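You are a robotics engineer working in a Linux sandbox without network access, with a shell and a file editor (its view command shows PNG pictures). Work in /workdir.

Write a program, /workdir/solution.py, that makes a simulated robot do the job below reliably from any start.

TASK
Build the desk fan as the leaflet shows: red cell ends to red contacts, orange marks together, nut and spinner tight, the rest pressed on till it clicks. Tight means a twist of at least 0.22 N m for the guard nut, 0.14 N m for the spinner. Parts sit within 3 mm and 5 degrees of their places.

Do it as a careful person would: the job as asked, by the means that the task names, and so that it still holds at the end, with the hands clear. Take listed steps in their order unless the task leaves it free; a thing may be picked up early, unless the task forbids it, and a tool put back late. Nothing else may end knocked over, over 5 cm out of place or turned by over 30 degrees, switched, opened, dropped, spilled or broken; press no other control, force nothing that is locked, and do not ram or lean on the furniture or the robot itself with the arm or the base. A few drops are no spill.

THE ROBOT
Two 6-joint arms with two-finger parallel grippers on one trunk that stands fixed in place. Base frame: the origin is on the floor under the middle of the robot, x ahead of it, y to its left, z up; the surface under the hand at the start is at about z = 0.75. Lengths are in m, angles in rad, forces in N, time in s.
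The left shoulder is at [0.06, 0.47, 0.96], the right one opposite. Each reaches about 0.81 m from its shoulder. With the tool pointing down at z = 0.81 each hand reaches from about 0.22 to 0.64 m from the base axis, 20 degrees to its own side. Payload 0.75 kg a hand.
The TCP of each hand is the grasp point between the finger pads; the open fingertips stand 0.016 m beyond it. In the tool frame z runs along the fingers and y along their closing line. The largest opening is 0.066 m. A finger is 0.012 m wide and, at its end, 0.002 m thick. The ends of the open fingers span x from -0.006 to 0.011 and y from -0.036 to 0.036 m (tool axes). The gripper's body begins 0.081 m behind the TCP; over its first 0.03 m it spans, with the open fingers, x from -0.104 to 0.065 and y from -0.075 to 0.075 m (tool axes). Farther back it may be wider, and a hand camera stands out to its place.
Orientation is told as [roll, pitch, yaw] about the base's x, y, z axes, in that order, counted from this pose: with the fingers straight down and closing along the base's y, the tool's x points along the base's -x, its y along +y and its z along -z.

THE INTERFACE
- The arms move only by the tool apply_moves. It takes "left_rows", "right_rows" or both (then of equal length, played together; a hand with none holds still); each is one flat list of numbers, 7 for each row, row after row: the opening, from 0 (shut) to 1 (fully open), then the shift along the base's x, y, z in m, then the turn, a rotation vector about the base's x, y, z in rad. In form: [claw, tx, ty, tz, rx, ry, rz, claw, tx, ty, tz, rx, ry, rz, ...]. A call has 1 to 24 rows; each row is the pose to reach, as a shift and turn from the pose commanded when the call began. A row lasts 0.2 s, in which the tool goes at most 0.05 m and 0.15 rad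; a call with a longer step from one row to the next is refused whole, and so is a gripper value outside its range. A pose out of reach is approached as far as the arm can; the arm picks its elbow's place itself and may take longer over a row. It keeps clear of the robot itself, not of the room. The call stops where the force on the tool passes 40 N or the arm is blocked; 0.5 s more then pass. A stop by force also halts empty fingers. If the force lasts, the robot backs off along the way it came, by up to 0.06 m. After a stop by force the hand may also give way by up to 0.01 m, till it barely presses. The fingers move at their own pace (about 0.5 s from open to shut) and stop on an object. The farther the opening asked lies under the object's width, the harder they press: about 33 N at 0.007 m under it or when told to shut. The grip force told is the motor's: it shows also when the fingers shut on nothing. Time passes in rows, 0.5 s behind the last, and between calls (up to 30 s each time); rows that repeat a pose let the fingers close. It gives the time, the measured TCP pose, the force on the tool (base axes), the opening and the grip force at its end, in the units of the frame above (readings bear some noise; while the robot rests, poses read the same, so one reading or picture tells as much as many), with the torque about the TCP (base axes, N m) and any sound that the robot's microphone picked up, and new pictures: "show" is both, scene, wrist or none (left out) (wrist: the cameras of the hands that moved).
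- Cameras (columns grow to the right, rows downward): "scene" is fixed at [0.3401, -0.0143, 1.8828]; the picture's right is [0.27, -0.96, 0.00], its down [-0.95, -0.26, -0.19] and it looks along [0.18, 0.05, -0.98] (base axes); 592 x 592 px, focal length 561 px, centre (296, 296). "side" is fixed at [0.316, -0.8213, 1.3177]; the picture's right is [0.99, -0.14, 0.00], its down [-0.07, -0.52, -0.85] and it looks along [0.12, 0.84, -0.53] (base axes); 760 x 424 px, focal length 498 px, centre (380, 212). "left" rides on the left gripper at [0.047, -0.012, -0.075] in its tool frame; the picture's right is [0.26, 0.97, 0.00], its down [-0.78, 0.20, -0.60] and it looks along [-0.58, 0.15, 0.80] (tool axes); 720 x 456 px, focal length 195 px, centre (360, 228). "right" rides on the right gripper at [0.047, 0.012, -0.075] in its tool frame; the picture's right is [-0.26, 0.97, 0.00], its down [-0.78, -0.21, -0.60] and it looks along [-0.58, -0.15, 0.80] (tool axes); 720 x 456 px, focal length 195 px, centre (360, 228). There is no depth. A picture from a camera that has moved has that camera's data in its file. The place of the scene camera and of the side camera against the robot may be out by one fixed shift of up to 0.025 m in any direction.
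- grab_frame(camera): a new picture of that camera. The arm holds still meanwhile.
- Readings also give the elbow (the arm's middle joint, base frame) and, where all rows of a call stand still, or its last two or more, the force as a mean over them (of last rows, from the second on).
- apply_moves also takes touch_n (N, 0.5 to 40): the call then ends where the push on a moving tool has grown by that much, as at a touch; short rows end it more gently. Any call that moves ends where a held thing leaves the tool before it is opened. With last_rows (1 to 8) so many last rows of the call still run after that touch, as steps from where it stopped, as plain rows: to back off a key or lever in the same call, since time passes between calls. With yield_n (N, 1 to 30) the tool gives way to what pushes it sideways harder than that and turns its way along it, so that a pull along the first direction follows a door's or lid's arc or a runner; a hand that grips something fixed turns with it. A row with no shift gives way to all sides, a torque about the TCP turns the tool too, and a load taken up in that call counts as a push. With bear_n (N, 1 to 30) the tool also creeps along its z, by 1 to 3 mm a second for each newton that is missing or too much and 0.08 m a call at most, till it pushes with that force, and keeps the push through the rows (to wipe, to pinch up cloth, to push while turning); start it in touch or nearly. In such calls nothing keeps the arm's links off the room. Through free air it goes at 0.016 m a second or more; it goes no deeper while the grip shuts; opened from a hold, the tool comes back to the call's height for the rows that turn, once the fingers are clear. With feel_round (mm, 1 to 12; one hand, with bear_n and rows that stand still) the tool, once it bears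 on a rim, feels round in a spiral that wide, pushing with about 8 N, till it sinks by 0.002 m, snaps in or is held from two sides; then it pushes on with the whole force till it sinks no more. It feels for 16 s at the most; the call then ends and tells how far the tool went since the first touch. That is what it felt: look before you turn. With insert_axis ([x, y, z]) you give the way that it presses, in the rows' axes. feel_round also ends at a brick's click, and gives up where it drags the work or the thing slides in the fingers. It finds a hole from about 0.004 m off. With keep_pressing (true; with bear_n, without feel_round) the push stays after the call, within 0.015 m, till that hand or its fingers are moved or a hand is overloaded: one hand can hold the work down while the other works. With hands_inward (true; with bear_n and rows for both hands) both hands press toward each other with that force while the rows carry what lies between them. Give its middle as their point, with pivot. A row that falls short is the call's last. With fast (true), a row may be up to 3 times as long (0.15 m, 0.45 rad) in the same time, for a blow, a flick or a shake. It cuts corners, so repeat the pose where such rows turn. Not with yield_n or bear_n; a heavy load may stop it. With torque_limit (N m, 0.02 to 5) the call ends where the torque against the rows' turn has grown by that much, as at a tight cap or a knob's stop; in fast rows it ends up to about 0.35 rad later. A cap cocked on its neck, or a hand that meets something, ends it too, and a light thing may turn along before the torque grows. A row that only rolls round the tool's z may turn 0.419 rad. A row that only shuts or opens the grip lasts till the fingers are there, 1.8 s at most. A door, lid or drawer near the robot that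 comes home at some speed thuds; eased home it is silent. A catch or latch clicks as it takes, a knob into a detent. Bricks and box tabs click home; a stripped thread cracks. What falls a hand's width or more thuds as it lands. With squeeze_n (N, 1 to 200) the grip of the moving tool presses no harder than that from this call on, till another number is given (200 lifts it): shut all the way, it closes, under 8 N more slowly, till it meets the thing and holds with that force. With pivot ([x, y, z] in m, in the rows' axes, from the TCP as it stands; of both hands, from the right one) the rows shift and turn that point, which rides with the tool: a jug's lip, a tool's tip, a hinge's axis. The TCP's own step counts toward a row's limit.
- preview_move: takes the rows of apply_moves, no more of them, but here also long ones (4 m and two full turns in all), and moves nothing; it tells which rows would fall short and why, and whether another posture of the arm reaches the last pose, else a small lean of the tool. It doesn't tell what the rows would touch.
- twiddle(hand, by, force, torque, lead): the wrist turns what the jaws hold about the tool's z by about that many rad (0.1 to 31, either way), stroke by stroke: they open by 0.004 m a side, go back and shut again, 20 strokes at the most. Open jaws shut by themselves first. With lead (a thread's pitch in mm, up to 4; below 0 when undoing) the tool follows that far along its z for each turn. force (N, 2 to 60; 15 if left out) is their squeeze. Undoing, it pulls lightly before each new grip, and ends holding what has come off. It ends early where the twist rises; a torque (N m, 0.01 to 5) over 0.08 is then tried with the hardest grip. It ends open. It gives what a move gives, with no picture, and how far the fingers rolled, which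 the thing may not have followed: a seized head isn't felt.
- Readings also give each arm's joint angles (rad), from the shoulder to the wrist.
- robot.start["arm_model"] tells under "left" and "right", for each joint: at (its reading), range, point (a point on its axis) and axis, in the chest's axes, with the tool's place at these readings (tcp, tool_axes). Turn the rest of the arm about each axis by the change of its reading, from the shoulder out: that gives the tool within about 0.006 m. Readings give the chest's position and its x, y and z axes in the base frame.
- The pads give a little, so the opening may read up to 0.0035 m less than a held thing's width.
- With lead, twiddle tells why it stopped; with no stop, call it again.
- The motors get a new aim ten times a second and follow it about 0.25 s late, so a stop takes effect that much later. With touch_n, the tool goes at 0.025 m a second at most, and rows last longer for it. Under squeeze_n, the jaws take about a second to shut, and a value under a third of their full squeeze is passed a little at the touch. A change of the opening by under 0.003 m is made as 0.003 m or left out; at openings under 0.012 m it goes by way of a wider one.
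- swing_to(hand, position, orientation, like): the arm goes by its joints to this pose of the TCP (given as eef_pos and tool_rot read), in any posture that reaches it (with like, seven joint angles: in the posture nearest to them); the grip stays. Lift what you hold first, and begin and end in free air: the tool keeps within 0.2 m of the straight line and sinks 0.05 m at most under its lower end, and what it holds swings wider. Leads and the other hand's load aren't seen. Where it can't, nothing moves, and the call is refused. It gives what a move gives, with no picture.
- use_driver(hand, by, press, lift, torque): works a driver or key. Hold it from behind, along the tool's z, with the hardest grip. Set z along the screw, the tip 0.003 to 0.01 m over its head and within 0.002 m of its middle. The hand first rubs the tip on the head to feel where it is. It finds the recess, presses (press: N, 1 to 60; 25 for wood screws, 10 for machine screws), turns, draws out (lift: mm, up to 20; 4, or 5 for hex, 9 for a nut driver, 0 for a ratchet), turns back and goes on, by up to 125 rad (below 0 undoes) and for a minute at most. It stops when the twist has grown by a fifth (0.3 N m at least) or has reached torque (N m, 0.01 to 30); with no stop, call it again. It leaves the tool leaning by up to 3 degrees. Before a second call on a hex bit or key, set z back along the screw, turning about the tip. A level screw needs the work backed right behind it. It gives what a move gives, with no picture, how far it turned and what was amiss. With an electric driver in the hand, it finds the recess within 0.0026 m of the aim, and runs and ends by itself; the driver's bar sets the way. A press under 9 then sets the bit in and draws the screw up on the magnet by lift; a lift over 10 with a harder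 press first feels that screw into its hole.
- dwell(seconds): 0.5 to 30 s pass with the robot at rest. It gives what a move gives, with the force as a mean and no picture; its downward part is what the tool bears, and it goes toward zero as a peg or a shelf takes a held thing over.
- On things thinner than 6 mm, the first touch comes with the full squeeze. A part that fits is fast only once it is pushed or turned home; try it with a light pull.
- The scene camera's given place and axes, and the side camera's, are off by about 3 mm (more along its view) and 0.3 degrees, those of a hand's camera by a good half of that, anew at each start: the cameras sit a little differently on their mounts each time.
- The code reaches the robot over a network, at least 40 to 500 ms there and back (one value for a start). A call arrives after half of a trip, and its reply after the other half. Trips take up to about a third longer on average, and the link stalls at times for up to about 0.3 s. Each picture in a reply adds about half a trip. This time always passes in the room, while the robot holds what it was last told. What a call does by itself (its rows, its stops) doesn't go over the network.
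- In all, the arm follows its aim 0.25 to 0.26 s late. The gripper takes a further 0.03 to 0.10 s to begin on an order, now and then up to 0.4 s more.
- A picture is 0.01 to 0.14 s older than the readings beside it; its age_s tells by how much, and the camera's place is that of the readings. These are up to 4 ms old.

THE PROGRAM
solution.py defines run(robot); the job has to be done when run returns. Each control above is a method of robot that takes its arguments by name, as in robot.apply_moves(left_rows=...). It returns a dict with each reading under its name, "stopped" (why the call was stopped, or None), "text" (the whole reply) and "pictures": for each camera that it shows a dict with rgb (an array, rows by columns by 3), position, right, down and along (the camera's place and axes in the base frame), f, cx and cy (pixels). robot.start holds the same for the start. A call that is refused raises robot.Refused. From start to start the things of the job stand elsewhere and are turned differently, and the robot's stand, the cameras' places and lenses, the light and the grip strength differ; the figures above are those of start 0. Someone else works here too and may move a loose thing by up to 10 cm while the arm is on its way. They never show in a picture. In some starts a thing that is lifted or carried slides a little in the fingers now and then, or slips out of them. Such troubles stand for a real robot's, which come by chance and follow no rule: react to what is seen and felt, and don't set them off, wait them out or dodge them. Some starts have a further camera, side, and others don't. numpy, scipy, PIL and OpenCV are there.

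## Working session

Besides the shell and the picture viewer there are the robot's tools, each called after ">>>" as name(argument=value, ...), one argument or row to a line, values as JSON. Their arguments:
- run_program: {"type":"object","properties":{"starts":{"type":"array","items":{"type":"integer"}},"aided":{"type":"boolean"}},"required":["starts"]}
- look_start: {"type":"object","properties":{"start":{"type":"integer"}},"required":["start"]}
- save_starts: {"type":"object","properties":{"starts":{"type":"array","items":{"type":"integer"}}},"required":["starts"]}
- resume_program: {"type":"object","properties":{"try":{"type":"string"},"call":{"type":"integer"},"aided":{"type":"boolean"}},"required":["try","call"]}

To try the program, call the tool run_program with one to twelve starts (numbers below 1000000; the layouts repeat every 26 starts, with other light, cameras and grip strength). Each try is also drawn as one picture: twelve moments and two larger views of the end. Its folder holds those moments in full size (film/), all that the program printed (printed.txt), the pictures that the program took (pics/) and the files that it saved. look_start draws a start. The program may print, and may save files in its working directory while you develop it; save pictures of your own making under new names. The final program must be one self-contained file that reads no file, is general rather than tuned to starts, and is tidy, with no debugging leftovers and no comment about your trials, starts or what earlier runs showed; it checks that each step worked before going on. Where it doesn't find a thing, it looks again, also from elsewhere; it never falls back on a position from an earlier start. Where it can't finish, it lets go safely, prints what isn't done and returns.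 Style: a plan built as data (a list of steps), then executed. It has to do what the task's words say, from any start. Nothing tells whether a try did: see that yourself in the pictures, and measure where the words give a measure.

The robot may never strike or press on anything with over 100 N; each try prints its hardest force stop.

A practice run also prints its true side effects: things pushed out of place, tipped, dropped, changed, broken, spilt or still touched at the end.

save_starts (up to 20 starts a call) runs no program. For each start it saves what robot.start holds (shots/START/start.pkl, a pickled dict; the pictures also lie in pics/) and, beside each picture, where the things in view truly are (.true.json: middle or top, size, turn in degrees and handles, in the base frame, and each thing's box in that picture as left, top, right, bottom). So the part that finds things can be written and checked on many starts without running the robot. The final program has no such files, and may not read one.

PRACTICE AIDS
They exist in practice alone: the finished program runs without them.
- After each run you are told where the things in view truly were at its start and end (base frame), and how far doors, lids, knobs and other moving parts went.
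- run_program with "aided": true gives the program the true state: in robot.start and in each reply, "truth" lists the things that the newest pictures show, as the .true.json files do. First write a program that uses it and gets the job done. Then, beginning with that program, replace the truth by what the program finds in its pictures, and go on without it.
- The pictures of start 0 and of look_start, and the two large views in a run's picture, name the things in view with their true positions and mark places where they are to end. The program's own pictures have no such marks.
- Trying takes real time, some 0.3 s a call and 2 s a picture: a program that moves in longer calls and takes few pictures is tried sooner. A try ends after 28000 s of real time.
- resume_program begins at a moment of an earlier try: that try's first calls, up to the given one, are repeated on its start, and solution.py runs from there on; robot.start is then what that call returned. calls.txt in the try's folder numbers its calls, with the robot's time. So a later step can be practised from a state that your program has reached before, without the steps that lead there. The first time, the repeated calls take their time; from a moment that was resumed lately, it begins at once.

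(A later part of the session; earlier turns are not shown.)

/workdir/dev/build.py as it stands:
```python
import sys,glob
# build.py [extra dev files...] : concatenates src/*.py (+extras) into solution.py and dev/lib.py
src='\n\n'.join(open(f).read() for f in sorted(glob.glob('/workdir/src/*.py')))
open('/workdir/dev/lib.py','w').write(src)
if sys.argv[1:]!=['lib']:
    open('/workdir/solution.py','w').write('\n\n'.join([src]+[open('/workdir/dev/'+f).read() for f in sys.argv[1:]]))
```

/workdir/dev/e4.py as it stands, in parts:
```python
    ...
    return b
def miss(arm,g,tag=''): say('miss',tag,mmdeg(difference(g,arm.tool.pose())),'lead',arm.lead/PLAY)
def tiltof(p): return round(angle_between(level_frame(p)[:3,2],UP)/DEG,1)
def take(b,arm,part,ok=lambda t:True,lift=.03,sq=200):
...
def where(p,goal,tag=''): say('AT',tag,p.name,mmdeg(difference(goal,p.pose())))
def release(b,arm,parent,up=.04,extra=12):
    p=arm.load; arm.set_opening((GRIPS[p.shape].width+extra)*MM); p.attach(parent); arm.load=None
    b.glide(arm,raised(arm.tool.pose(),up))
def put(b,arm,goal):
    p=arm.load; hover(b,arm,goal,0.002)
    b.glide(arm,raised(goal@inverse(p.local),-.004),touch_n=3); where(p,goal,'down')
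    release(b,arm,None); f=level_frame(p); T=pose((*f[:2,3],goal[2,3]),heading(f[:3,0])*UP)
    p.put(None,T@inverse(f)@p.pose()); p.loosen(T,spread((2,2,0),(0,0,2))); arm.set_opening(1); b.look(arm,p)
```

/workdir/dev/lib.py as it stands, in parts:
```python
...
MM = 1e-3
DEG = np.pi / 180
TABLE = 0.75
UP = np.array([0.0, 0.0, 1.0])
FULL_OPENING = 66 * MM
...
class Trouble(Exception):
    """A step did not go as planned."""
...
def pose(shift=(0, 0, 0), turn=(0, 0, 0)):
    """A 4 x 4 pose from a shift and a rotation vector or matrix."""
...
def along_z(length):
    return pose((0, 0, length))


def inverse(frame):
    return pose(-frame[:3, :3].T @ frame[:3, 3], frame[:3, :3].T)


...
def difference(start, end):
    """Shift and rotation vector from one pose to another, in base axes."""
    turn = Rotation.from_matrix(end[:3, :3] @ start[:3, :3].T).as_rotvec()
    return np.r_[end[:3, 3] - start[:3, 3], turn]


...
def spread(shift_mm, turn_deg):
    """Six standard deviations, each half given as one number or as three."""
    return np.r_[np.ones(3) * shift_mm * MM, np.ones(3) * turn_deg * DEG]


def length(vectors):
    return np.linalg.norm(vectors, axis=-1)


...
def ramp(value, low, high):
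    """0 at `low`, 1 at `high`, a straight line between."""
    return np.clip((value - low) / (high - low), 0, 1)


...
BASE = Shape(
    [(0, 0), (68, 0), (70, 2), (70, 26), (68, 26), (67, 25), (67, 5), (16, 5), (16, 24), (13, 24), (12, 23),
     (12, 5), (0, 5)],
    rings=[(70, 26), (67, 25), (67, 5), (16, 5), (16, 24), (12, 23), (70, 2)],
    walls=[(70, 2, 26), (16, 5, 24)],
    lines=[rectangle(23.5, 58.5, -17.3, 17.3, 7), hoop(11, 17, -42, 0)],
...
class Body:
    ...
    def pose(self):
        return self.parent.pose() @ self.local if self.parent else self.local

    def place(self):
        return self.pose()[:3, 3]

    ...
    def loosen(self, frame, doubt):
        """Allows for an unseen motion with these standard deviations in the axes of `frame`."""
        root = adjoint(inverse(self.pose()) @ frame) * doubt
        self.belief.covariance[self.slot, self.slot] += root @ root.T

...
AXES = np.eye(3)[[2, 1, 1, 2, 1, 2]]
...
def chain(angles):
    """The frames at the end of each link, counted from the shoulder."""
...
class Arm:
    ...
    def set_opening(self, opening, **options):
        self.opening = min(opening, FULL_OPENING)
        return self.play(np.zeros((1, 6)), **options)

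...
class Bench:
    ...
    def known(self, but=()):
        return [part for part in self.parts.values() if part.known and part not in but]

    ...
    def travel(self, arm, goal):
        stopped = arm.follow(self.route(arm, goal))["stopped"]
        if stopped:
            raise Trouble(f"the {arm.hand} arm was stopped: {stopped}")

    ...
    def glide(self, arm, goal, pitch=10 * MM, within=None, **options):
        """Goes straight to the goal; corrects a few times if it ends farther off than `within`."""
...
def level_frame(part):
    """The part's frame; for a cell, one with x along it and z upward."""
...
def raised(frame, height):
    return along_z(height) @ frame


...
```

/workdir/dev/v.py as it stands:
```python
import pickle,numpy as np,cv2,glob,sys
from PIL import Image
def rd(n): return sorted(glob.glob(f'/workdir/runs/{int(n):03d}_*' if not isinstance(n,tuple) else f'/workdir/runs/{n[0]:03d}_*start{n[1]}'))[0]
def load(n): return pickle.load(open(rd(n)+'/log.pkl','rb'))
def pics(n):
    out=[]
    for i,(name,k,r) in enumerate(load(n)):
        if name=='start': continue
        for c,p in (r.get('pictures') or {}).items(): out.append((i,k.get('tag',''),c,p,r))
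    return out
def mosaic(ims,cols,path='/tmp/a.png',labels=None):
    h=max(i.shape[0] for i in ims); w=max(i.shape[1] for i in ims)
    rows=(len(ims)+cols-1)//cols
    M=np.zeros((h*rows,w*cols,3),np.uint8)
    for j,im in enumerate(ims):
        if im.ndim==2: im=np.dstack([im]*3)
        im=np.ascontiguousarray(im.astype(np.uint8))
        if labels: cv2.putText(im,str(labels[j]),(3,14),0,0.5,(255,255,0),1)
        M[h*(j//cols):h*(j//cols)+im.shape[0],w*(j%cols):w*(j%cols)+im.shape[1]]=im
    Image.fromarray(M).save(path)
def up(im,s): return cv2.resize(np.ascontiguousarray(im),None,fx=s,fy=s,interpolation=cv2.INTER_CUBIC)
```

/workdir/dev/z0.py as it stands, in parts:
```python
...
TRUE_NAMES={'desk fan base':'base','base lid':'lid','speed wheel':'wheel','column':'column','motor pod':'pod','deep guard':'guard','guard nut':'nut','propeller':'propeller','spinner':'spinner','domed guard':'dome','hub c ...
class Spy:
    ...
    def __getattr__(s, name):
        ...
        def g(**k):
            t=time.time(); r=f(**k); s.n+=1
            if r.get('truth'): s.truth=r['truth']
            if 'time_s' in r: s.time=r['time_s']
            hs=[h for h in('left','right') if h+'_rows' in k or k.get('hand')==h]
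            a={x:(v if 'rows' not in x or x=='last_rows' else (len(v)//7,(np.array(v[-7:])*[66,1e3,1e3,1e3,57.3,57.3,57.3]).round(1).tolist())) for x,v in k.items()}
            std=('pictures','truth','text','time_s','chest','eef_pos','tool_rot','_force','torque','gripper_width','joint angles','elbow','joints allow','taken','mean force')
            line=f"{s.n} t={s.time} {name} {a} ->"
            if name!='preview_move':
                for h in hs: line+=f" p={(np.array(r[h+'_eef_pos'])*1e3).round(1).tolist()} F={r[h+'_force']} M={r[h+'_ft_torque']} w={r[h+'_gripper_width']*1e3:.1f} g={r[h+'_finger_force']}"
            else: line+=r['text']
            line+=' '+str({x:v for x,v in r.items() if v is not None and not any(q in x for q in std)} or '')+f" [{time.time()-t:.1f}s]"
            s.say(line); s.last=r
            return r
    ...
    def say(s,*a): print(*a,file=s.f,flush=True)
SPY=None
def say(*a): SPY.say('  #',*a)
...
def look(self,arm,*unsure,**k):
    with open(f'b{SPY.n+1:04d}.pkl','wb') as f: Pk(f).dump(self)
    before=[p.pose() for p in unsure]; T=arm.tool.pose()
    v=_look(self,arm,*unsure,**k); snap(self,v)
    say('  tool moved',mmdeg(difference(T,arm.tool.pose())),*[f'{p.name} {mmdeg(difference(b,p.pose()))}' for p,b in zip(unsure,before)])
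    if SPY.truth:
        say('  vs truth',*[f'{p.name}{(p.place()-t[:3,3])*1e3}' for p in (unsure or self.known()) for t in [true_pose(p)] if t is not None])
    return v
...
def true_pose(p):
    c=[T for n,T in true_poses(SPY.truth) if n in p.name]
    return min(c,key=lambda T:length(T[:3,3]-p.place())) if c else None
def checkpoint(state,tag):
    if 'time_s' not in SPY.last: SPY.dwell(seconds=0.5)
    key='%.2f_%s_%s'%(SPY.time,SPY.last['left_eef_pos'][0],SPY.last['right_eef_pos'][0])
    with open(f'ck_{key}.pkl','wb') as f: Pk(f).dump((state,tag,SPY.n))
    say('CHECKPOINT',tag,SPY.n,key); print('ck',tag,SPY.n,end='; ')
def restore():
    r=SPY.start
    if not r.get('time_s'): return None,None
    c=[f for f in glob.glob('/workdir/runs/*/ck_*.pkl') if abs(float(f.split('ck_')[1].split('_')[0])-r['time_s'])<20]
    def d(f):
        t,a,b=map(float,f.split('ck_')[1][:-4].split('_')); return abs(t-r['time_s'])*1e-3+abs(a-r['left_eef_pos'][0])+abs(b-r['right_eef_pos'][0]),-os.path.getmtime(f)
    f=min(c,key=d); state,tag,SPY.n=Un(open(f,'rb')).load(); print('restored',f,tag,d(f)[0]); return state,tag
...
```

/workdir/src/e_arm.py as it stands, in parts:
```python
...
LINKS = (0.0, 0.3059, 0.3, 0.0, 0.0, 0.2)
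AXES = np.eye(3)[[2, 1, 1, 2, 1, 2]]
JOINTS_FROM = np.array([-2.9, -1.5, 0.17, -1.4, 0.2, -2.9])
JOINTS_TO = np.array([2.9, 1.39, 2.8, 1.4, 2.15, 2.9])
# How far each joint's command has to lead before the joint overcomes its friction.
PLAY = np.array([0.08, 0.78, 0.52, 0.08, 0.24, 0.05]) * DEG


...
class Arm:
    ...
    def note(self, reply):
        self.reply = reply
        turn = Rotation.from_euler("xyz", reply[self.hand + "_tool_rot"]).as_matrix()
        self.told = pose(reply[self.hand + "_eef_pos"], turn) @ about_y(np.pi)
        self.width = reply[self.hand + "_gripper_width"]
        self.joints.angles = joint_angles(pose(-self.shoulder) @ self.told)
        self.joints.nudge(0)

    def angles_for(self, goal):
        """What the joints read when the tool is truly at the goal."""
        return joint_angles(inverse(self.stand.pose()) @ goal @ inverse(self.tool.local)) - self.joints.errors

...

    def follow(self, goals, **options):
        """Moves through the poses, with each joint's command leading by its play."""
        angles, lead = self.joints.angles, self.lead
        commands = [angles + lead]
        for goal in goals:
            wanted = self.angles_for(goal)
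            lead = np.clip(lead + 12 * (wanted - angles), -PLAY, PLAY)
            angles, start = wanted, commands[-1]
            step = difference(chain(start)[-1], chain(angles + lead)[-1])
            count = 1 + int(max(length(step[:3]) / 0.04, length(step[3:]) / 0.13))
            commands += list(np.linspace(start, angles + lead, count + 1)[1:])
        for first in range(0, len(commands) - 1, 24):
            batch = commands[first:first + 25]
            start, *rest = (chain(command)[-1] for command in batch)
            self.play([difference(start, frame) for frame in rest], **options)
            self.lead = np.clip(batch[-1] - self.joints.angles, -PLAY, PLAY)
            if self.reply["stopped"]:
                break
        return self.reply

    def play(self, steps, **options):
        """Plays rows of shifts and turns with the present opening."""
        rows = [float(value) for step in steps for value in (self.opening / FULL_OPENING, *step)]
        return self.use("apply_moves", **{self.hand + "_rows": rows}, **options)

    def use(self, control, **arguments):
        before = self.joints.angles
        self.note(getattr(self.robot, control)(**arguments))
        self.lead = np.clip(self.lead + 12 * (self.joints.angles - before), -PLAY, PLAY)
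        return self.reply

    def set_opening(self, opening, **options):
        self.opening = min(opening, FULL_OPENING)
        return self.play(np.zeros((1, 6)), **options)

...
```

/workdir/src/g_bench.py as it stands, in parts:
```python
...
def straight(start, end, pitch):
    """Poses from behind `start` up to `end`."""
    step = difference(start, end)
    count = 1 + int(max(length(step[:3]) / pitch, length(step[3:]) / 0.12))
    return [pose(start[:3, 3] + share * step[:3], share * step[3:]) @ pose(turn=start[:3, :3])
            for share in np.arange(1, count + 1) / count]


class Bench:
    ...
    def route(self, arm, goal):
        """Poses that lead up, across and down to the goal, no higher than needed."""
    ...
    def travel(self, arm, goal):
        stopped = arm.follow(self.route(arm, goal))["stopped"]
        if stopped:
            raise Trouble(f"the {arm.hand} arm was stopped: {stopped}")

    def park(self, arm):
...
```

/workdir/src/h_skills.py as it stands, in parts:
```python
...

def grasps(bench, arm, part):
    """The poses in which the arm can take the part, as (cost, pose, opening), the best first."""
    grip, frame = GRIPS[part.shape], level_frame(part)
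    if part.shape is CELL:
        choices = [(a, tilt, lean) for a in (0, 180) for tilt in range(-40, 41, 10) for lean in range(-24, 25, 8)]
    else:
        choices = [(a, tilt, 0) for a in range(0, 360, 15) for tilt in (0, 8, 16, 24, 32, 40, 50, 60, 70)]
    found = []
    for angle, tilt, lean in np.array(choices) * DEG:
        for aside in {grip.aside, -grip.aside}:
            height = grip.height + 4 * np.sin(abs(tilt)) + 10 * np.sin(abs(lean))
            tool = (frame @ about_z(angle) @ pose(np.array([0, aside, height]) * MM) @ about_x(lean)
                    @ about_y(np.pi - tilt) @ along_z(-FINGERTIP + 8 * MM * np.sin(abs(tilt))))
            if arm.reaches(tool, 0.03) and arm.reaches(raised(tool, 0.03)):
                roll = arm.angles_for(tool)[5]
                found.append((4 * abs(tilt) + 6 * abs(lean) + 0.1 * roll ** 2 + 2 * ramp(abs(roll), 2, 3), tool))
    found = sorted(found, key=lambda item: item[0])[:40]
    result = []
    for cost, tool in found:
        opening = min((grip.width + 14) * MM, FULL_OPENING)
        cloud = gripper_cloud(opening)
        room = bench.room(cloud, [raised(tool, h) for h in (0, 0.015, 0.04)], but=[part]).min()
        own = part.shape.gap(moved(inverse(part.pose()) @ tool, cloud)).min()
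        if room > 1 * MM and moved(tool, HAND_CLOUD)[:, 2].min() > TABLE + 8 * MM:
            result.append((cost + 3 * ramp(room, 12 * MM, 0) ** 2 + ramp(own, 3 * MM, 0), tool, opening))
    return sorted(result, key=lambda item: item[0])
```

```bash
cd /workdir/dev; cat > t14.py <<'E'
from v import *; from lib import *
from scipy.optimize import least_squares
np.set_printoptions(precision=2,suppress=True,linewidth=200,sign=' ',floatmode='fixed')
for j in(1,2,4):
 for sl in(slice(6,56),slice(60,110)):
  for st in(0,5):
   D=pickle.load(open(rd((9,st))+'/D.pkl','rb'))
   for k in(0,1):
    c=np.array([d[4][k][0] for d in D[sl]])[:,j]/DEG; q=np.array([d[4][k][1] for d in D[sl]])[:,j]/DEG; tau=[]
    for d in D[sl]:
        _,qq,F,M=d[4][k]; fr=np.array(chain(qq)); ax=np.einsum('nij,nj->ni',fr[:-1,:3,:3],AXES); W=fr[4,:3,3]
        tau.append(np.cross(ax,W-fr[:-1,:3,3])@F+ax@M)
    t=-np.array(tau)[:,j]; dc=np.diff(c); dq=np.diff(q)
    def ra(x): l=(t[:-1]-x[1])*x[0]; return dc+l-np.clip(l+dc,-x[2],x[2])*.9-dq
    def rb(x,g):
        l=0; r=[]
        for a,b in zip(dc,dq):
            r.append(a+l-np.clip(l+a,-x[0],x[0])*.9-b); l=np.clip(l+a,-x[0],x[0])*.9 if g else np.clip(l+a-b,-x[0],x[0])
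        return np.array(r)
    a=least_squares(ra,[.3,0,.5]); b=least_squares(rb,[.5],args=(0,)); d=least_squares(rb,[.5],args=(1,))
    print(j,sl.start,st,k,'tau',np.median(t[1:][dq>.4]).round(2),np.median(t[1:][dq<-.4]).round(2),'force',a.x,a.fun.std().round(2),'track',b.x,b.fun.std().round(2),'open',d.x,d.fun.std().round(2))
E
python t14.py
```

```text
1 6 0 0 tau 1.86 -3.85 force [ 0.32 -1.00  1.23] 0.21 track [ 1.13] 0.24 open [ 1.14] 0.24
1 6 0 1 tau 1.98 -3.57 force [ 0.34 -0.79  1.14] 0.19 track [ 1.20] 0.18 open [ 1.06] 0.18
1 6 5 0 tau 1.81 -3.83 force [ 0.36 -0.78  1.17] 0.2 track [ 1.26] 0.23 open [ 1.16] 0.25
1 6 5 1 tau 1.83 -3.58 force [ 0.36 -0.88  1.02] 0.18 track [ 1.11] 0.16 open [ 1.06] 0.16
1 60 0 0 tau 1.35 -2.52 force [ 0.37 -0.51  0.83] 0.18 track [ 0.90] 0.2 open [ 0.80] 0.21
1 60 0 1 tau 1.3 -2.49 force [ 0.31 -0.65  0.76] 0.21 track [ 0.75] 0.18 open [ 0.71] 0.2
1 60 5 0 tau 1.22 -2.41 force [ 0.33 -0.49  0.72] 0.17 track [ 0.77] 0.15 open [ 0.71] 0.18
1 60 5 1 tau 1.46 -2.41 force [ 0.32 -0.63  0.81] 0.14 track [ 0.74] 0.12 open [ 0.75] 0.12
2 6 0 0 tau 1.01 -1.18 force [ 0.23 -0.35  0.57] 0.42 track [ 0.53] 0.38 open [ 0.40] 0.44
2 6 0 1 tau 1.08 -1.45 force [ 0.27 -0.25  0.44] 0.39 track [ 0.51] 0.32 open [ 0.42] 0.36
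2 6 5 0 tau 0.94 -1.29 force [ 0.01 -3.62  0.58] 0.39 track [ 0.50] 0.38 open [ 0.38] 0.43
2 6 5 1 tau 0.79 -1.44 force [ 0.22 -0.35  0.42] 0.37 track [ 0.43] 0.31 open [ 0.41] 0.34
2 60 0 0 tau 1.44 -1.75 force [ 0.26 -0.38  0.29] 0.21 track [ 0.40] 0.24 open [ 0.37] 0.22
2 60 0 1 tau 1.27 -1.71 force [ 0.14  0.01  0.72] 0.22 track [ 0.58] 0.22 open [ 0.50] 0.23
2 60 5 0 tau 1.19 -1.49 force [ 0.24 -0.27  0.40] 0.16 track [ 0.38] 0.15 open [ 0.37] 0.16
2 60 5 1 tau 0.99 -1.56 force [ 0.29 -0.14  0.39] 0.17 track [ 0.47] 0.18 open [ 0.38] 0.18
4 6 0 0 tau 0.23 -0.22 force [ 0.53  0.03  0.29] 0.35 track [ 0.45] 0.31 open [ 0.24] 0.32
4 6 0 1 tau 0.26 -0.25 force [-0.02  1.44  0.36] 0.25 track [ 0.32] 0.25 open [ 0.20] 0.25
4 6 5 0 tau 0.27 -0.24 force [ 0.59  0.04  0.13] 0.38 track [ 0.22] 0.37 open [ 0.15] 0.37
4 6 5 1 tau 0.34 -0.27 force [ 0.38  0.01  0.18] 0.29 track [ 0.33] 0.26 open [ 0.17] 0.26
4 60 0 0 tau 0.23 -0.22 force [ 0.37  0.02  0.18] 0.32 track [ 0.36] 0.27 open [ 0.22] 0.3
4 60 0 1 tau 0.27 -0.23 force [ 0.71  0.06  0.24] 0.24 track [ 0.43] 0.25 open [ 0.23] 0.23
4 60 5 0 tau 0.26 -0.25 force [ 0.32  0.01  0.14] 0.22 track [ 0.23] 0.18 open [ 0.13] 0.2
4 60 5 1 tau 0.36 -0.33 force [ 0.38  0.14  0.18] 0.2 track [ 0.27] 0.18 open [ 0.16] 0.2
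```

```bash
cd /workdir; python - <<'E'
s=open('src/e_arm.py').read()
s=s.replace('''# How far each joint's command has to lead before the joint overcomes its friction.
PLAY = np.array([0.08, 0.78, 0.52, 0.08, 0.24, 0.05]) * DEG
''','''

def play_of(angles):
    """How far each joint's command has to lead to overcome its friction, which grows with the load."""
    lever = LINKS[1] * np.sin(angles[1]) + LINKS[2] * np.sin(angles[1] + angles[2])
    return np.array([0.08, 0.15 + 1.5 * lever, 0.42, 0.06, 0.18, 0.04]) * DEG
''')
a=s.index('    def follow'); b=s.index('    def set_opening')
s=s[:a]+'''    def follow(self, goals, **options):
        """Moves through the poses, with each joint's command leading by its play."""
        angles, lead = self.joints.angles, self.lead
        commands = [angles + lead]
        for goal in goals:
            wanted = self.angles_for(goal)
            lead = np.clip(lead + 5 * (wanted - angles), -play_of(wanted), play_of(wanted))
            angles, start = wanted, commands[-1]
            step = difference(chain(start)[-1], chain(angles + lead)[-1])
            count = 1 + int(max(length(step[:3]) / 0.045, length(step[3:]) / 0.14))
            commands += list(np.linspace(start, angles + lead, count + 1)[1:])
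        for first in range(0, len(commands) - 1, 24):
            start, *rest = (chain(command)[-1] for command in commands[first:first + 25])
            if self.play([difference(start, frame) for frame in rest], **options)["stopped"]:
                return self.reply
        short = np.where(abs(lead) < play_of(angles), angles - self.joints.angles, 0)
        self.lead = np.clip(lead + short, -play_of(angles), play_of(angles))
        return self.reply

    def play(self, steps, **options):
        """Plays rows of shifts and turns with the present opening."""
        rows = [float(value) for step in steps for value in (self.opening / FULL_OPENING, *step)]
        return self.use("apply_moves", **{self.hand + "_rows": rows}, **options)

    def use(self, control, **arguments):
        before = self.joints.angles
        self.note(getattr(self.robot, control)(**arguments))
        self.lead = np.clip(self.lead + before - self.joints.angles, -play_of(before), play_of(before))
        if self.reply["stopped"]:
            self.lead = np.zeros(6)
        return self.reply

'''+s[b:]
s=s.replace("JOINTS_FROM = np.array([-2.9, -1.5, 0.17,","JOINTS_FROM = np.array([-2.9, -1.5, 0.2,")
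open('src/e_arm.py','w').write(s)
s=open('src/g_bench.py').read()
s=s.replace('''        stopped = arm.follow(self.route(arm, goal))["stopped"]
        if stopped:
            raise Trouble(f"the {arm.hand} arm was stopped: {stopped}")
''','''        """Goes to the goal by a free way. One stop is put down to the friction of a stretched arm."""
        for _ in range(2):
            *way, _ = self.route(arm, goal)
            if not arm.follow(way + straight(way[-1], goal, 12 * MM))["stopped"]:
                return
        raise Trouble(f"the {arm.hand} arm was stopped on its way")
''')
open('src/g_bench.py','w').write(s)
s=open('src/h_skills.py').read()
s=s.replace('''                roll = arm.angles_for(tool)[5]
                found.append((4 * abs(tilt) + 6 * abs(lean) + 0.1 * roll ** 2 + 2 * ramp(abs(roll), 2, 3), tool))''','''                found.append((4 * abs(tilt) + 6 * abs(lean) + strain(arm, tool), tool))''')
s=s.replace('''def grasps(''','''def strain(arm, tool):
    """How awkward a pose is for the arm."""
    angles = arm.angles_for(tool)
    return 0.1 * angles[5] ** 2 + 2 * ramp(abs(angles[5]), 2, 3) + 2 * ramp(angles[2], 0.6, 0.2)


def grasps(''')
open('src/h_skills.py','w').write(s)
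s=open('dev/e4.py').read()
s=s.replace("arm.lead/PLAY","arm.lead/play_of(arm.joints.angles)")
open('dev/e4.py','w').write(s)
s=open('dev/z0.py').read()
s=s.replace("{x:v for x,v in r.items() if v is not None","{x:(v.replace('(the readings are from after the stop); the commanded pose is now the measured one','c=m') if isinstance(v,str) else v) for x,v in r.items() if v is not None")
s=s.replace('''line=f"{s.n} t={s.time} {name} {a} ->"''','''line=f"{s.n} t={s.time} {name.replace('apply_moves','')} "+' '.join(f'{x[:1] if x.endswith("t_rows") else x}={v}' for x,v in a.items()).replace(', ',',')+' ->' ''')
s=s.replace('''.round(1).tolist()} F={r[h+'_force']} M={r[h+'_ft_torque']}''','''.round(1).tolist()} F={r[h+'_force']} Mz={r[h+'_ft_torque'][2]}''')
open('dev/z0.py','w').write(s)
E
cat > dev/e5.py <<'E'
def main(robot):
    b,tag=restore(); L,R=b.arms; P=b.parts; base=P['base']
    put(b,L,pose((.32,-.03,TABLE),UP*-110*DEG)); checkpoint(b,'base put')
    c=P['cell 1']; take(b,L,c); checkpoint(b,'cell held')
E
python dev/build.py z0.py e4.py e5.py
```

```text
(no output)
```

>>> resume_program(
  try="008_start0",
  call=36,
  aided=true,
)

```text
start 0: the program ran to its end; ended at 104 s after 2 calls; force stops 2, the hardest at 40 N; side effects: df pan is still touched; picture: runs/011_start0/film.png
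truly, at the start (base frame, m): desk fan base middle [0.564, 0.05, 0.763], turned -90.0 degrees; deep guard middle [0.651, 0.242, 0.772], turned -178.0 degrees; propeller middle [0.572, -0.34, 0.761], turned 130.0 degrees; battery cell middle [0.441, 0.104, 0.759], turned 8.0 degrees; battery cell middle [0.462, 0.491, 0.759], turned 132.0 degrees; base lid middle [0.722, 0.431, 0.763], turned -112.0 degrees; speed wheel middle [0.421, 0.296, 0.759], turned 41.0 degrees; column middle [0.459, -0.015, 0.793], turned 161.0 degrees; motor pod middle [0.467, -0.091, 0.8], turned -134.0 degrees; guard nut middle [0.381, -0.283, 0.758], turned 36.0 degrees; spinner middle [0.399, -0.211, 0.758], turned -51.0 degrees; domed guard middle [0.678, -0.115, 0.771], turned -88.0 degrees; hub cap middle [0.298, 0.277, 0.759], turned -157.0 degrees; cell rest middle [0.513, 0.19, 0.754], turned -90.0 degrees; cell rest middle [0.513, 0.295, 0.754], turned -90.0 degrees
truly, at the end (base frame, m): desk fan base middle [0.546, 0.062, 0.79], turned -95.0 degrees; deep guard middle [0.651, 0.242, 0.772], turned -178.0 degrees; propeller middle [0.572, -0.34, 0.761], turned 130.0 degrees; battery cell middle [0.441, 0.104, 0.759], turned 8.0 degrees; battery cell middle [0.462, 0.491, 0.759], turned 132.0 degrees; base lid middle [0.722, 0.431, 0.763], turned -112.0 degrees; speed wheel middle [0.421, 0.296, 0.759], turned 41.0 degrees; column middle [0.459, -0.015, 0.793], turned 161.0 degrees; motor pod middle [0.467, -0.091, 0.8], turned -134.0 degrees; guard nut middle [0.381, -0.283, 0.758], turned 36.0 degrees; spinner middle [0.399, -0.211, 0.758], turned -51.0 degrees; domed guard middle [0.678, -0.115, 0.771], turned -88.0 degrees; hub cap middle [0.298, 0.277, 0.759],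 turned -157.0 degrees; cell rest middle [0.513, 0.19, 0.754], turned -90.0 degrees; cell rest middle [0.513, 0.295, 0.754], turned -90.0 degrees; desk fan leaflet middle [0.904, 0.096, 0.883], turned -87.0 degrees
restored /workdir/runs/008_start0/ck_100.80_0.5518_0.0861.pkl base held 0.00019999999999999185
Traceback (most recent call last):
  File "solution.py", line 946, in run
    try: main(SPY)
         ~~~~^^^^^
  File "solution.py", line 998, in main
    put(b,L,pose((.32,-.03,TABLE),UP*-110*DEG)); checkpoint(b,'base put')
    ~~~^^^^^^^^^^^^^^^^^^^^^^^^^^^^^^^^^^^^^^^^
  File "solution.py", line 990, in put
    p=arm.load; hover(b,arm,goal,0.002)
                ~~~~~^^^^^^^^^^^^^^^^^^
  File "solution.py", line 982, in hover
    b.travel(arm,raised(goal@inverse(p.local),h+.02)); p.loosen(arm.tool.pose()@along_z(.01),spread(1,2)); b.look(arm,p)
    ~~~~~~~~^^^^^^^^^^^^^^^^^^^^^^^^^^^^^^^^^^^^^^^^^
  File "solution.py", line 781, in travel
    raise Trouble(f"the {arm.hand} arm was stopped on its way")
<run_path>.Trouble: the left arm was stopped on its way
```

```bash
cd /workdir; cat > dev/L <<'E'
#!/bin/bash
# L [run glob] : log of the newest (or given) run
d=$(ls -d /workdir/runs/${1}* | tail -1); echo $d; cut -c1-${W:-260} $d/log.txt | grep -v grab_frame
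E
cat > dev/M <<'E'
#!/usr/bin/env python
# M run n1 n2 ... : mosaic of look overlays (centre crop; 'f' prefix = full)
import sys,glob,cv2; sys.path.insert(0,'/workdir/dev'); from v import mosaic
d=sorted(glob.glob('/workdir/runs/'+sys.argv[1].replace('-','')+'*'))[-1]; ims=[]
ns=sys.argv[2:] or [f[-8:-4] for f in sorted(glob.glob(d+'/v*.jpg'))][-6:]
for n in ns:
    im=cv2.imread(f"{d}/v{int(n.lstrip('f')):04d}.jpg")[...,::-1]
    ims.append(im[270:830,370:1070] if n[0]!='f' and im.shape[1]==1440 else cv2.resize(im,None,fx=700/im.shape[1],fy=700/im.shape[1],interpolation=cv2.INTER_AREA) if len(ns)>1 else im)
mosaic(ims,2 if len(ims) in(2,4) else min(3,len(ims)),labels=ns)
E
chmod +x dev/L dev/M; dev/L; dev/M -
```

```text
/workdir/runs/011_start0
37 t=102.1  l=(18,[0.0,-233.7,-75.8,-28.7,0.2,2.5,-16.5]) -> p=[542.2, 113.8, 803.0] F=[-20.9, 15.3, 0.2] Mz=0.03 w=2.6 g=33.3 {'stopped': 'stopped in row 3 (left hand): the force on the tool passed its limit at 40 N c=m', 'stops so far': '1, the hardest at 40
38 t=103.6  l=(19,[0.0,-223.5,-84.0,-19.3,-2.2,0.0,-16.6]) -> p=[535.6, 119.6, 802.9] F=[-15.2, 11.2, 1.6] Mz=0.02 w=2.6 g=33.3 {'stopped': 'stopped in row 3 (left hand): the force on the tool passed its limit at 40 N c=m', 'stops so far': '2, the hardest at 4Traceback (most recent call last):
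  File "/workdir/dev/M", line 9, in <module>
    mosaic(ims,2 if len(ims) in(2,4) else min(3,len(ims)),labels=ns)
    ~~~~~~^^^^^^^^^^^^^^^^^^^^^^^^^^^^^^^^^^^^^^^^^^^^^^^^^^^^^^^^^^
  File "/workdir/dev/v.py", line 12, in mosaic
    h=max(i.shape[0] for i in ims); w=max(i.shape[1] for i in ims)
ValueError: max() iterable argument is empty
```

View /tmp/a.png

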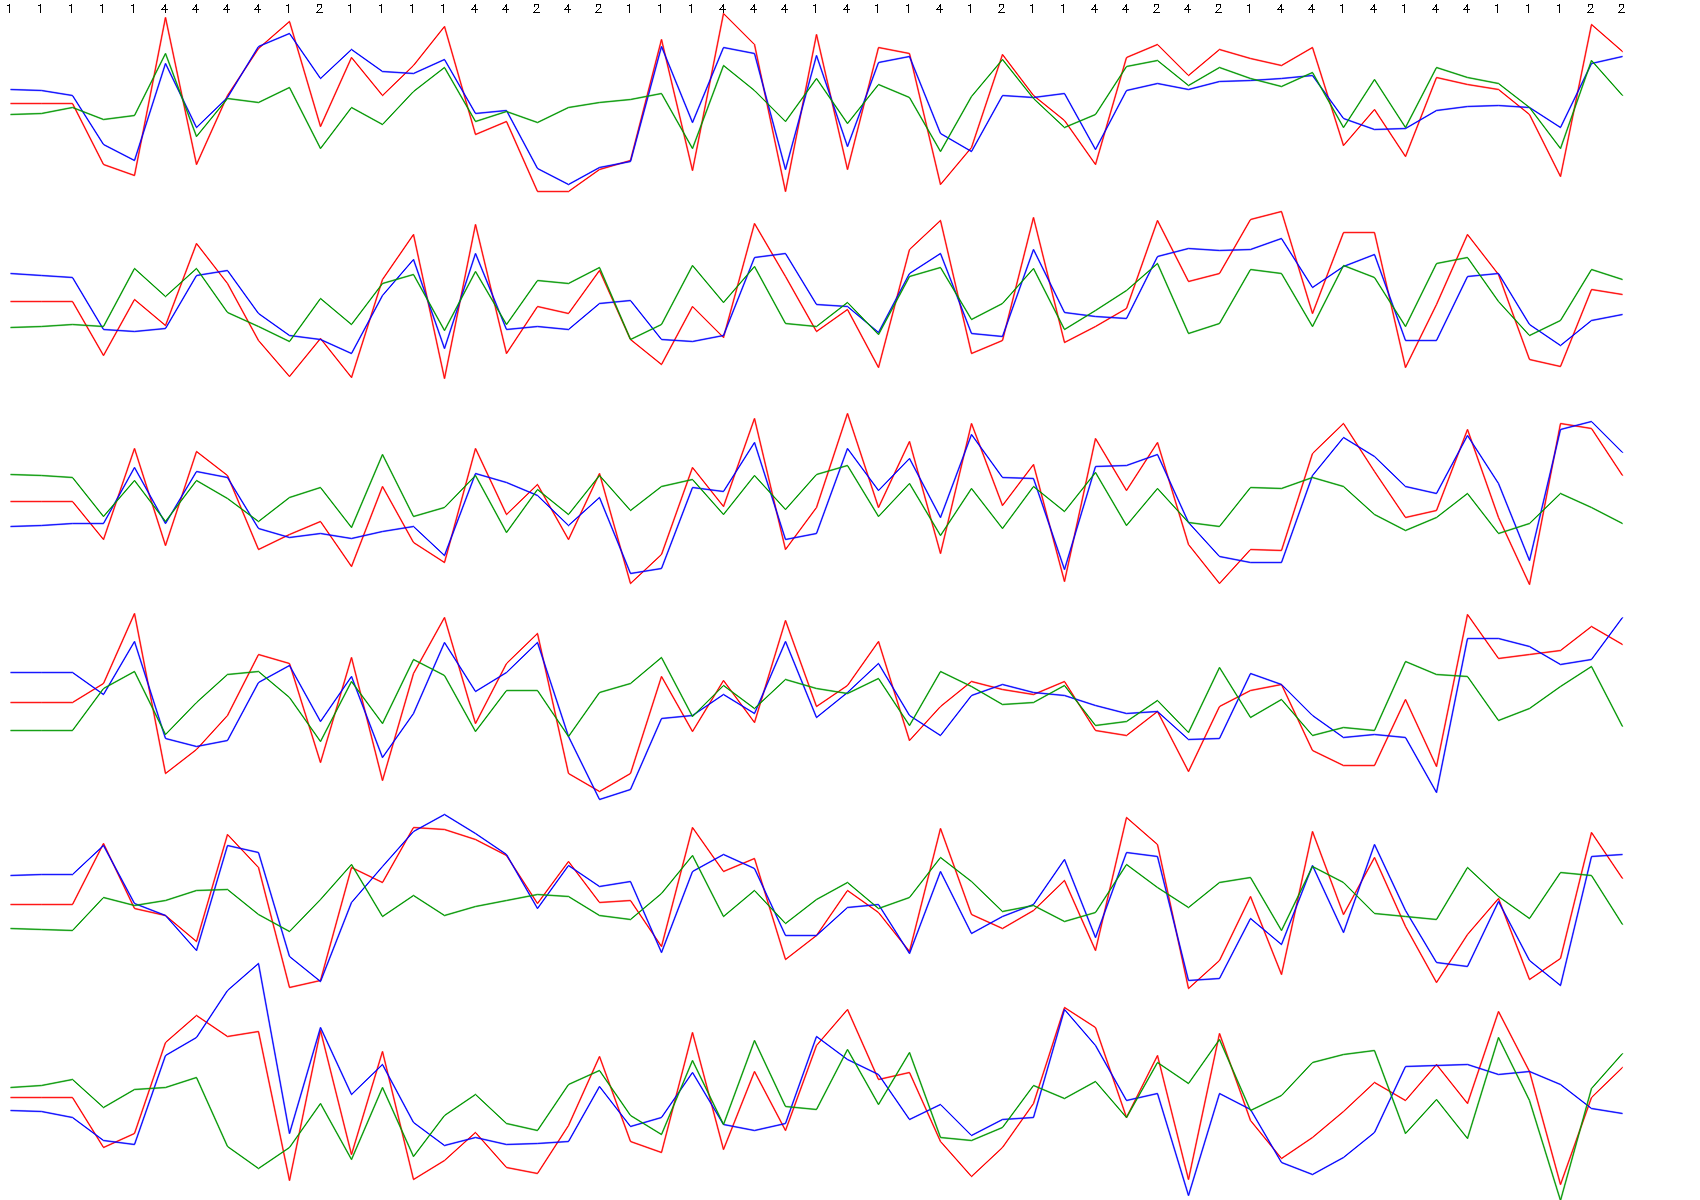

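```bash
cd /workdir; python - <<'E'
s=open('src/e_arm.py').read()
s=s.replace('''            count = 1 + int(max(length(step[:3]) / 0.045, length(step[3:]) / 0.14))
''','''            bending = abs(angles[2] + lead[2] - start[2]) / (0.11 * max(min(angles[2], start[2]), 0.15))
            count = 1 + int(max(length(step[:3]) / 0.045, length(step[3:]) / 0.14, bending))
''')
open('src/e_arm.py','w').write(s)
E
python dev/build.py z0.py e4.py e5.py
```

```text
(no output)
```

>>> resume_program(
  try="008_start0",
  call=36,
  aided=true,
)

```text
start 0: the program ran to its end; ended at 133 s after 20 calls; force stops 0; side effects: df cell is still touched; picture: runs/012_start0/film.png
truly, at the start (base frame, m): desk fan base middle [0.564, 0.05, 0.763], turned -90.0 degrees; deep guard middle [0.651, 0.242, 0.772], turned -178.0 degrees; propeller middle [0.572, -0.34, 0.761], turned 130.0 degrees; battery cell middle [0.441, 0.104, 0.759], turned 8.0 degrees; battery cell middle [0.462, 0.491, 0.759], turned 132.0 degrees; base lid middle [0.722, 0.431, 0.763], turned -112.0 degrees; speed wheel middle [0.421, 0.296, 0.759], turned 41.0 degrees; column middle [0.459, -0.015, 0.793], turned 161.0 degrees; motor pod middle [0.467, -0.091, 0.8], turned -134.0 degrees; guard nut middle [0.381, -0.283, 0.758], turned 36.0 degrees; spinner middle [0.399, -0.211, 0.758], turned -51.0 degrees; domed guard middle [0.678, -0.115, 0.771], turned -88.0 degrees; hub cap middle [0.298, 0.277, 0.759], turned -157.0 degrees; cell rest middle [0.513, 0.19, 0.754], turned -90.0 degrees; cell rest middle [0.513, 0.295, 0.754], turned -90.0 degrees
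truly, at the end (base frame, m): desk fan base middle [0.318, -0.029, 0.763], turned -109.0 degrees; deep guard middle [0.651, 0.242, 0.772], turned -178.0 degrees; propeller middle [0.572, -0.34, 0.761], turned 130.0 degrees; battery cell middle [0.442, 0.103, 0.789], turned 8.0 degrees; battery cell middle [0.462, 0.491, 0.759], turned 132.0 degrees; base lid middle [0.722, 0.431, 0.763], turned -112.0 degrees; speed wheel middle [0.421, 0.296, 0.759], turned 41.0 degrees; column middle [0.459, -0.015, 0.793], turned 161.0 degrees; motor pod middle [0.467, -0.091, 0.8], turned -134.0 degrees; guard nut middle [0.381, -0.283, 0.758], turned 36.0 degrees; spinner middle [0.399, -0.211, 0.758], turned -51.0 degrees; domed guard middle [0.678, -0.115, 0.771], turned -88.0 degrees; hub cap middle [0.298, 0.277, 0.759], turned -157.0 degrees; cell rest middle [0.513, 0.19, 0.754], turned -90.0 degrees; cell rest middle [0.513, 0.295, 0.754], turned -90.0 degrees
restored /workdir/runs/008_start0/ck_100.80_0.5518_0.0861.pkl base held 0.00019999999999999185
ck base put 47; ck cell held 56;
```

```bash
cd /workdir; dev/L; dev/M -
```

```text
/workdir/runs/012_start0
37 t=106.5  l=(24,[0.0,-232.5,-76.9,40.6,0.3,2.3,-16.1]) -> p=[324.1, 26.2, 864.8] F=[0.6, -2.5, 2.6] Mz=-0.01 w=2.6 g=33.3  [8.9s]
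38 t=108.2  l=(4,[0.0,-1.2,1.1,-69.3,-0.1,0.2,-0.4]) -> p=[322.0, 27.7, 793.8] F=[1.6, -2.2, 2.7] Mz=-0.03 w=2.6 g=32.9  [2.9s]
  # look  base:0.87 cell 2:0.67 propeller:0.51 cap:0.75
  #   tool moved [-0.  -0.2  0.4  0.  -0.1 -0. ] base [ 0.1 -0.1 -0.   0.3 -0.  -0. ]
  #   vs truth base[-0.3  0.2  1.7]
40 t=110.5  l=(3,[0.0,-0.9,-1.2,-12.3,-0.7,0.0,0.4]) -> p=[320.6, 26.8, 779.7] F=[2.1, -4.8, 1.5] Mz=-0.05 w=2.6 g=33.2  [2.6s]
  # miss  [-0.7  0.6 -1.7  0.5 -0.1  0.1] lead [-1.  1.  1. -1. -1. -1.]
41 t=111.7  l=(1,[0.0,1.8,0.2,-3.3,-0.5,0.1,-0.1]) -> p=[320.4, 26.0, 777.4] F=[1.8, -2.8, 2.5] Mz=-0.04 w=2.6 g=33.3  [1.5s]
  # miss  [-0.8 -0.3  0.9 -0.2 -0.   0. ] lead [ 1.  1.  1. -1. -1.  1.]
42 t=113.0  l=(1,[0.0,3.6,-4.1,-6.2,-0.5,-0.5,-0.1]) touch_n=3 -> p=[320.7, 26.8, 771.5] F=[4.9, -6.0, -5.8] Mz=0.06 w=2.6 g=32.8 {'stopped': "stopped in row 1 (left hand): the force on the tool changed by as much as was asked; the commanded pose now lies on t
  # AT down base [-0.4  0.6  0.1 -0.   0.   0.1]
43 t=114.4  l=(1,[15.0,0.0,0.0,0.0,0.0,0.0,0.0]) -> p=[320.6, 27.0, 771.6] F=[3.5, -5.4, -3.9] Mz=0.03 w=14.4 g=0.1  [2.2s]
44 t=116.3  l=(5,[15.0,2.2,-3.3,50.3,-0.9,-0.7,0.2]) -> p=[320.6, 26.7, 812.8] F=[0.3, 0.3, -7.9] Mz=-0.06 w=14.4 g=0.0  [1.4s]
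45 t=117.8  l=(1,[66.0,0.0,0.0,0.0,0.0,0.0,0.0]) -> p=[321.1, 25.5, 815.6] F=[0.4, -0.1, -6.4] Mz=-0.04 w=65.9 g=0.0  [1.2s]
  # look  base:0.86 cell 1:0.80 column:0.67 guard:0.52 dome:0.63 cap:0.78
  #   tool moved [ 0.2 -0.5  0.  -0.1  0.2  0. ] base [-0.1 -0.   0.   0.  -0.   0.2]
  #   vs truth base[0.  0.2 0. ]
47 t=120.1 dwell seconds=0.5 ->  [1.3s]
  # CHECKPOINT base put 47 120.10_0.3216_0.0859
  # TAKE cell 1 left 0.09739433070856898 [-43.9 528.3 770.5   0.    0.  -52.3]
48 t=122.9  l=(9,[66.0,116.7,73.1,-17.5,2.5,-0.0,9.1]) -> p=[443.0, 95.4, 814.1] F=[0.7, -1.0, 4.0] Mz=0.0 w=65.9 g=0.0  [3.6s]
  # look  cell 1:0.85 wheel:0.79 column:0.74 pod:0.18 guard:0.62
  #   tool moved [-0.1  0.  -0.3  0.1  0.  -0. ] cell 1 [ 0.8  0.2  0.   0.  -0.  -0.1]
  #   vs truth cell 1[0.9 0.4 0. ]
50 t=125.0  l=(3,[32.0,-5.0,-0.1,-25.5,0.5,0.5,-0.6]) -> p=[436.3, 92.4, 789.0] F=[2.0, -2.0, 4.4] Mz=0.0 w=31.8 g=0.2  [1.9s]
  # miss  [-4.5 -2.  -1.3  0.3  0.3 -0.1] lead [-1.  1.  1.  1. -1.  1.]
51 t=126.8  l=(4,[32.0,5.2,3.2,-15.1,-0.3,-0.2,0.2]) -> p=[440.6, 95.0, 773.6] F=[0.4, -1.8, 3.6] Mz=0.05 w=31.8 g=0.1  [1.9s]
  # miss  [-0.1  0.6 -0.3 -0.  -0.  -0. ] lead [ 1.  1.  1.  1. -1.  1.]
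52 t=127.9  l=(1,[32.0,2.5,-5.5,1.2,-0.7,-0.5,-0.0]) -> p=[440.8, 94.4, 770.7] F=[-11.0, 10.5, 3.9] Mz=-0.06 w=31.8 g=0.0  [1.7s]
  # miss  [ 0.1  0.  -0.1 -0.   0.1 -0.1] lead [-1.   1.  -1.   0.5 -1.  -1. ]
53 t=129.3  l=(1,[0.0,0.0,0.0,0.0,0.0,0.0,0.0]) squeeze_n=200 -> p=[440.6, 93.7, 770.8] F=[-9.7, 11.0, 2.1] Mz=-0.04 w=16.6 g=33.3  [1.2s]
  # miss closed [-0.1 -0.7 -0.  -0.2  0.2 -0.1] lead [-1.   1.  -0.9  1.  -0.8 -1. ]
54 t=131.0  l=(4,[0.0,3.6,-2.5,47.7,-0.9,-1.3,0.3]) -> p=[442.0, 93.3, 801.8] F=[-0.1, 0.1, -8.8] Mz=0.02 w=16.6 g=32.6  [1.6s]
  # miss lifted [ 1.  -1.2  1.  -0.   0.3  0.1] lead [-1. -1. -1.  1.  1. -1.]
  # look  cell 1:0.86 cell 2:0.63 wheel:0.76 column:0.69 guard:0.52 dome:0.84
  #   tool moved [-0.  -0.1  0.2  0.  -0.1  0. ] cell 1 [-0.3 -0.6 -2.2 -0.7  3.3  0.5]
  #   vs truth cell 1[ 0.7  0.2 -0.2]
  # tilt 3.5
56 t=133.2 dwell seconds=0.5 ->  [1.9s]
  # CHECKPOINT cell held 56 133.20_0.4421_0.0858
```

```bash
cd /workdir; python - <<'E'
s=open('dev/z0.py').read()
s=s.replace('''*[f'{p.name}{(p.place()-t[:3,3])*1e3}' for p in (unsure or self.known()) for t in [true_pose(p)] if t is not None])''','''*[f'{p.name}{(p.place()-t[:3,3])*1e3}' for p in unsure for t in [true_pose(p)] if t is not None],*[f"{a['centre']} z{a['foot_top_z']} y{a['yaw']} t{a.get('tilt')}" for a in SPY.truth for p in unsure if TRUE_NAMES.get(a['name'],'?') in p.name and length(p.place()-a['centre'])<.06])''')
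s=s.replace("    if SPY.truth:\n","    if SPY.truth and unsure:\n")
s=s.replace("v.replace('(the readings","v.replace('the force on the tool changed by as much as was asked','TOUCH').replace('(the readings")
open('dev/z0.py','w').write(s)
E
grep -h touch_n runs/012*/log.txt
cat >> dev/e4.py <<'E'
def align(b,arm,goal,h,tol=.7*MM):
    p=arm.load
    for i in range(5):
        e=difference(goal,p.pose())
        if length(e[:2])<tol: break
        g=raised(goal@inverse(p.local),max(h,e[2]-1.5*MM)); arm.follow([g]); where(p,goal,'align')
def approach(b,arm,goal,h):
    p=arm.load; base=b.parts['base']; rel=inverse(base.pose())@goal
    b.travel(arm,raised(goal@inverse(p.local),h+.025)); p.loosen(arm.tool.pose()@along_z(.01),spread(1,2)); base.loosen(base.pose(),spread((1,1,0),(0,0,1))); b.look(arm,base,p)
    goal=base.pose()@rel
    b.glide(arm,raised(goal@inverse(p.local),h+.012),pitch=5*MM); where(p,goal)
    b.glide(arm,raised(goal@inverse(p.local),h+.005),pitch=5*MM); where(p,goal)
    align(b,arm,goal,h+.002); return goal
def bear(arm,n,rows=10,**k): r=arm.play(np.zeros((rows,6)),bear_n=n,**k); arm.lead=play_of(arm.joints.angles)*[0,1,0,0,0,0]; return r
def inspect(b,arm,p):
    base=b.parts['base']; arm.set_opening(1); p.loosen(p.pose(),spread(1.5,2)); base.loosen(base.pose(),spread((1,1,0),(0,0,1))); b.look(arm,base,p); say('ON BASE',p.name,p.local[:3,3]*1e3,tiltof(p))
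def cellgoal(b,p,y): return b.parts['base'].pose()@pose((0,y,.014))@inverse(level_frame(p))@p.pose()
E
cat > dev/e5.py <<'E'
def main(robot):
    b,tag=restore(); L,R=b.arms; P=b.parts; base=P['base']
    c=P['cell 1']; g=cellgoal(b,c,.038); say(L.angles_for(g@inverse(c.local))/DEG)
    g=approach(b,L,g,.016); checkpoint(b,'cell over')
    b.glide(L,raised(g@inverse(c.local),-.002),pitch=4*MM,touch_n=5); where(c,g,'touch'); b.look(L,c)
    r=bear(L,12); where(c,g,'bear'); say(r['text'].replace('\n',' | '))
    release(b,L,base); inspect(b,L,c); checkpoint(b,'cell in')
E
python dev/build.py z0.py e4.py e5.py
```

```text
42 t=113.0  l=(1,[0.0,3.6,-4.1,-6.2,-0.5,-0.5,-0.1]) touch_n=3 -> p=[320.7, 26.8, 771.5] F=[4.9, -6.0, -5.8] Mz=0.06 w=2.6 g=32.8 {'stopped': "stopped in row 1 (left hand): the force on the tool changed by as much as was asked; the commanded pose now lies on the row's line, as far along as the tool got", 'stopped in row 1 (left hand)': "the force on the tool changed by as much as was asked; the commanded pose now lies on the row's line, as far along as the tool got"} [1.4s]
```

>>> resume_program(
  try="012_start0",
  call=56,
  aided=true,
)

```text
start 0: the program ran to its end; ended at 159 s after 16 calls; force stops 0; side effects: none; picture: runs/013_start0/film.png
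truly, at the start (base frame, m): desk fan base middle [0.564, 0.05, 0.763], turned -90.0 degrees; deep guard middle [0.651, 0.242, 0.772], turned -178.0 degrees; propeller middle [0.572, -0.34, 0.761], turned 130.0 degrees; battery cell middle [0.441, 0.104, 0.759], turned 8.0 degrees; battery cell middle [0.462, 0.491, 0.759], turned 132.0 degrees; base lid middle [0.722, 0.431, 0.763], turned -112.0 degrees; speed wheel middle [0.421, 0.296, 0.759], turned 41.0 degrees; column middle [0.459, -0.015, 0.793], turned 161.0 degrees; motor pod middle [0.467, -0.091, 0.8], turned -134.0 degrees; guard nut middle [0.381, -0.283, 0.758], turned 36.0 degrees; spinner middle [0.399, -0.211, 0.758], turned -51.0 degrees; domed guard middle [0.678, -0.115, 0.771], turned -88.0 degrees; hub cap middle [0.298, 0.277, 0.759], turned -157.0 degrees; cell rest middle [0.513, 0.19, 0.754], turned -90.0 degrees; cell rest middle [0.513, 0.295, 0.754], turned -90.0 degrees
truly, at the end (base frame, m): desk fan base middle [0.319, -0.03, 0.763], turned -109.0 degrees; deep guard middle [0.651, 0.242, 0.772], turned -178.0 degrees; propeller middle [0.572, -0.34, 0.761], turned 130.0 degrees; battery cell middle [0.356, -0.043, 0.764], turned -110.0 degrees; battery cell middle [0.462, 0.491, 0.759], turned 132.0 degrees; base lid middle [0.722, 0.431, 0.763], turned -112.0 degrees; speed wheel middle [0.421, 0.296, 0.759], turned 41.0 degrees; column middle [0.459, -0.015, 0.793], turned 161.0 degrees; motor pod middle [0.467, -0.091, 0.8], turned -134.0 degrees; guard nut middle [0.381, -0.283, 0.758], turned 36.0 degrees; spinner middle [0.399, -0.211, 0.758], turned -51.0 degrees; domed guard middle [0.678, -0.115, 0.771], turned -88.0 degrees; hub cap middle [0.298, 0.277, 0.759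], turned -157.0 degrees; cell rest middle [0.513, 0.19, 0.754], turned -90.0 degrees; cell rest middle [0.513, 0.295, 0.754], turned -90.0 degrees
restored /workdir/runs/012_start0/ck_133.20_0.4421_0.0858.pkl cell held 0.00030000000000002247
ck cell over 64; ck cell in 72;
```

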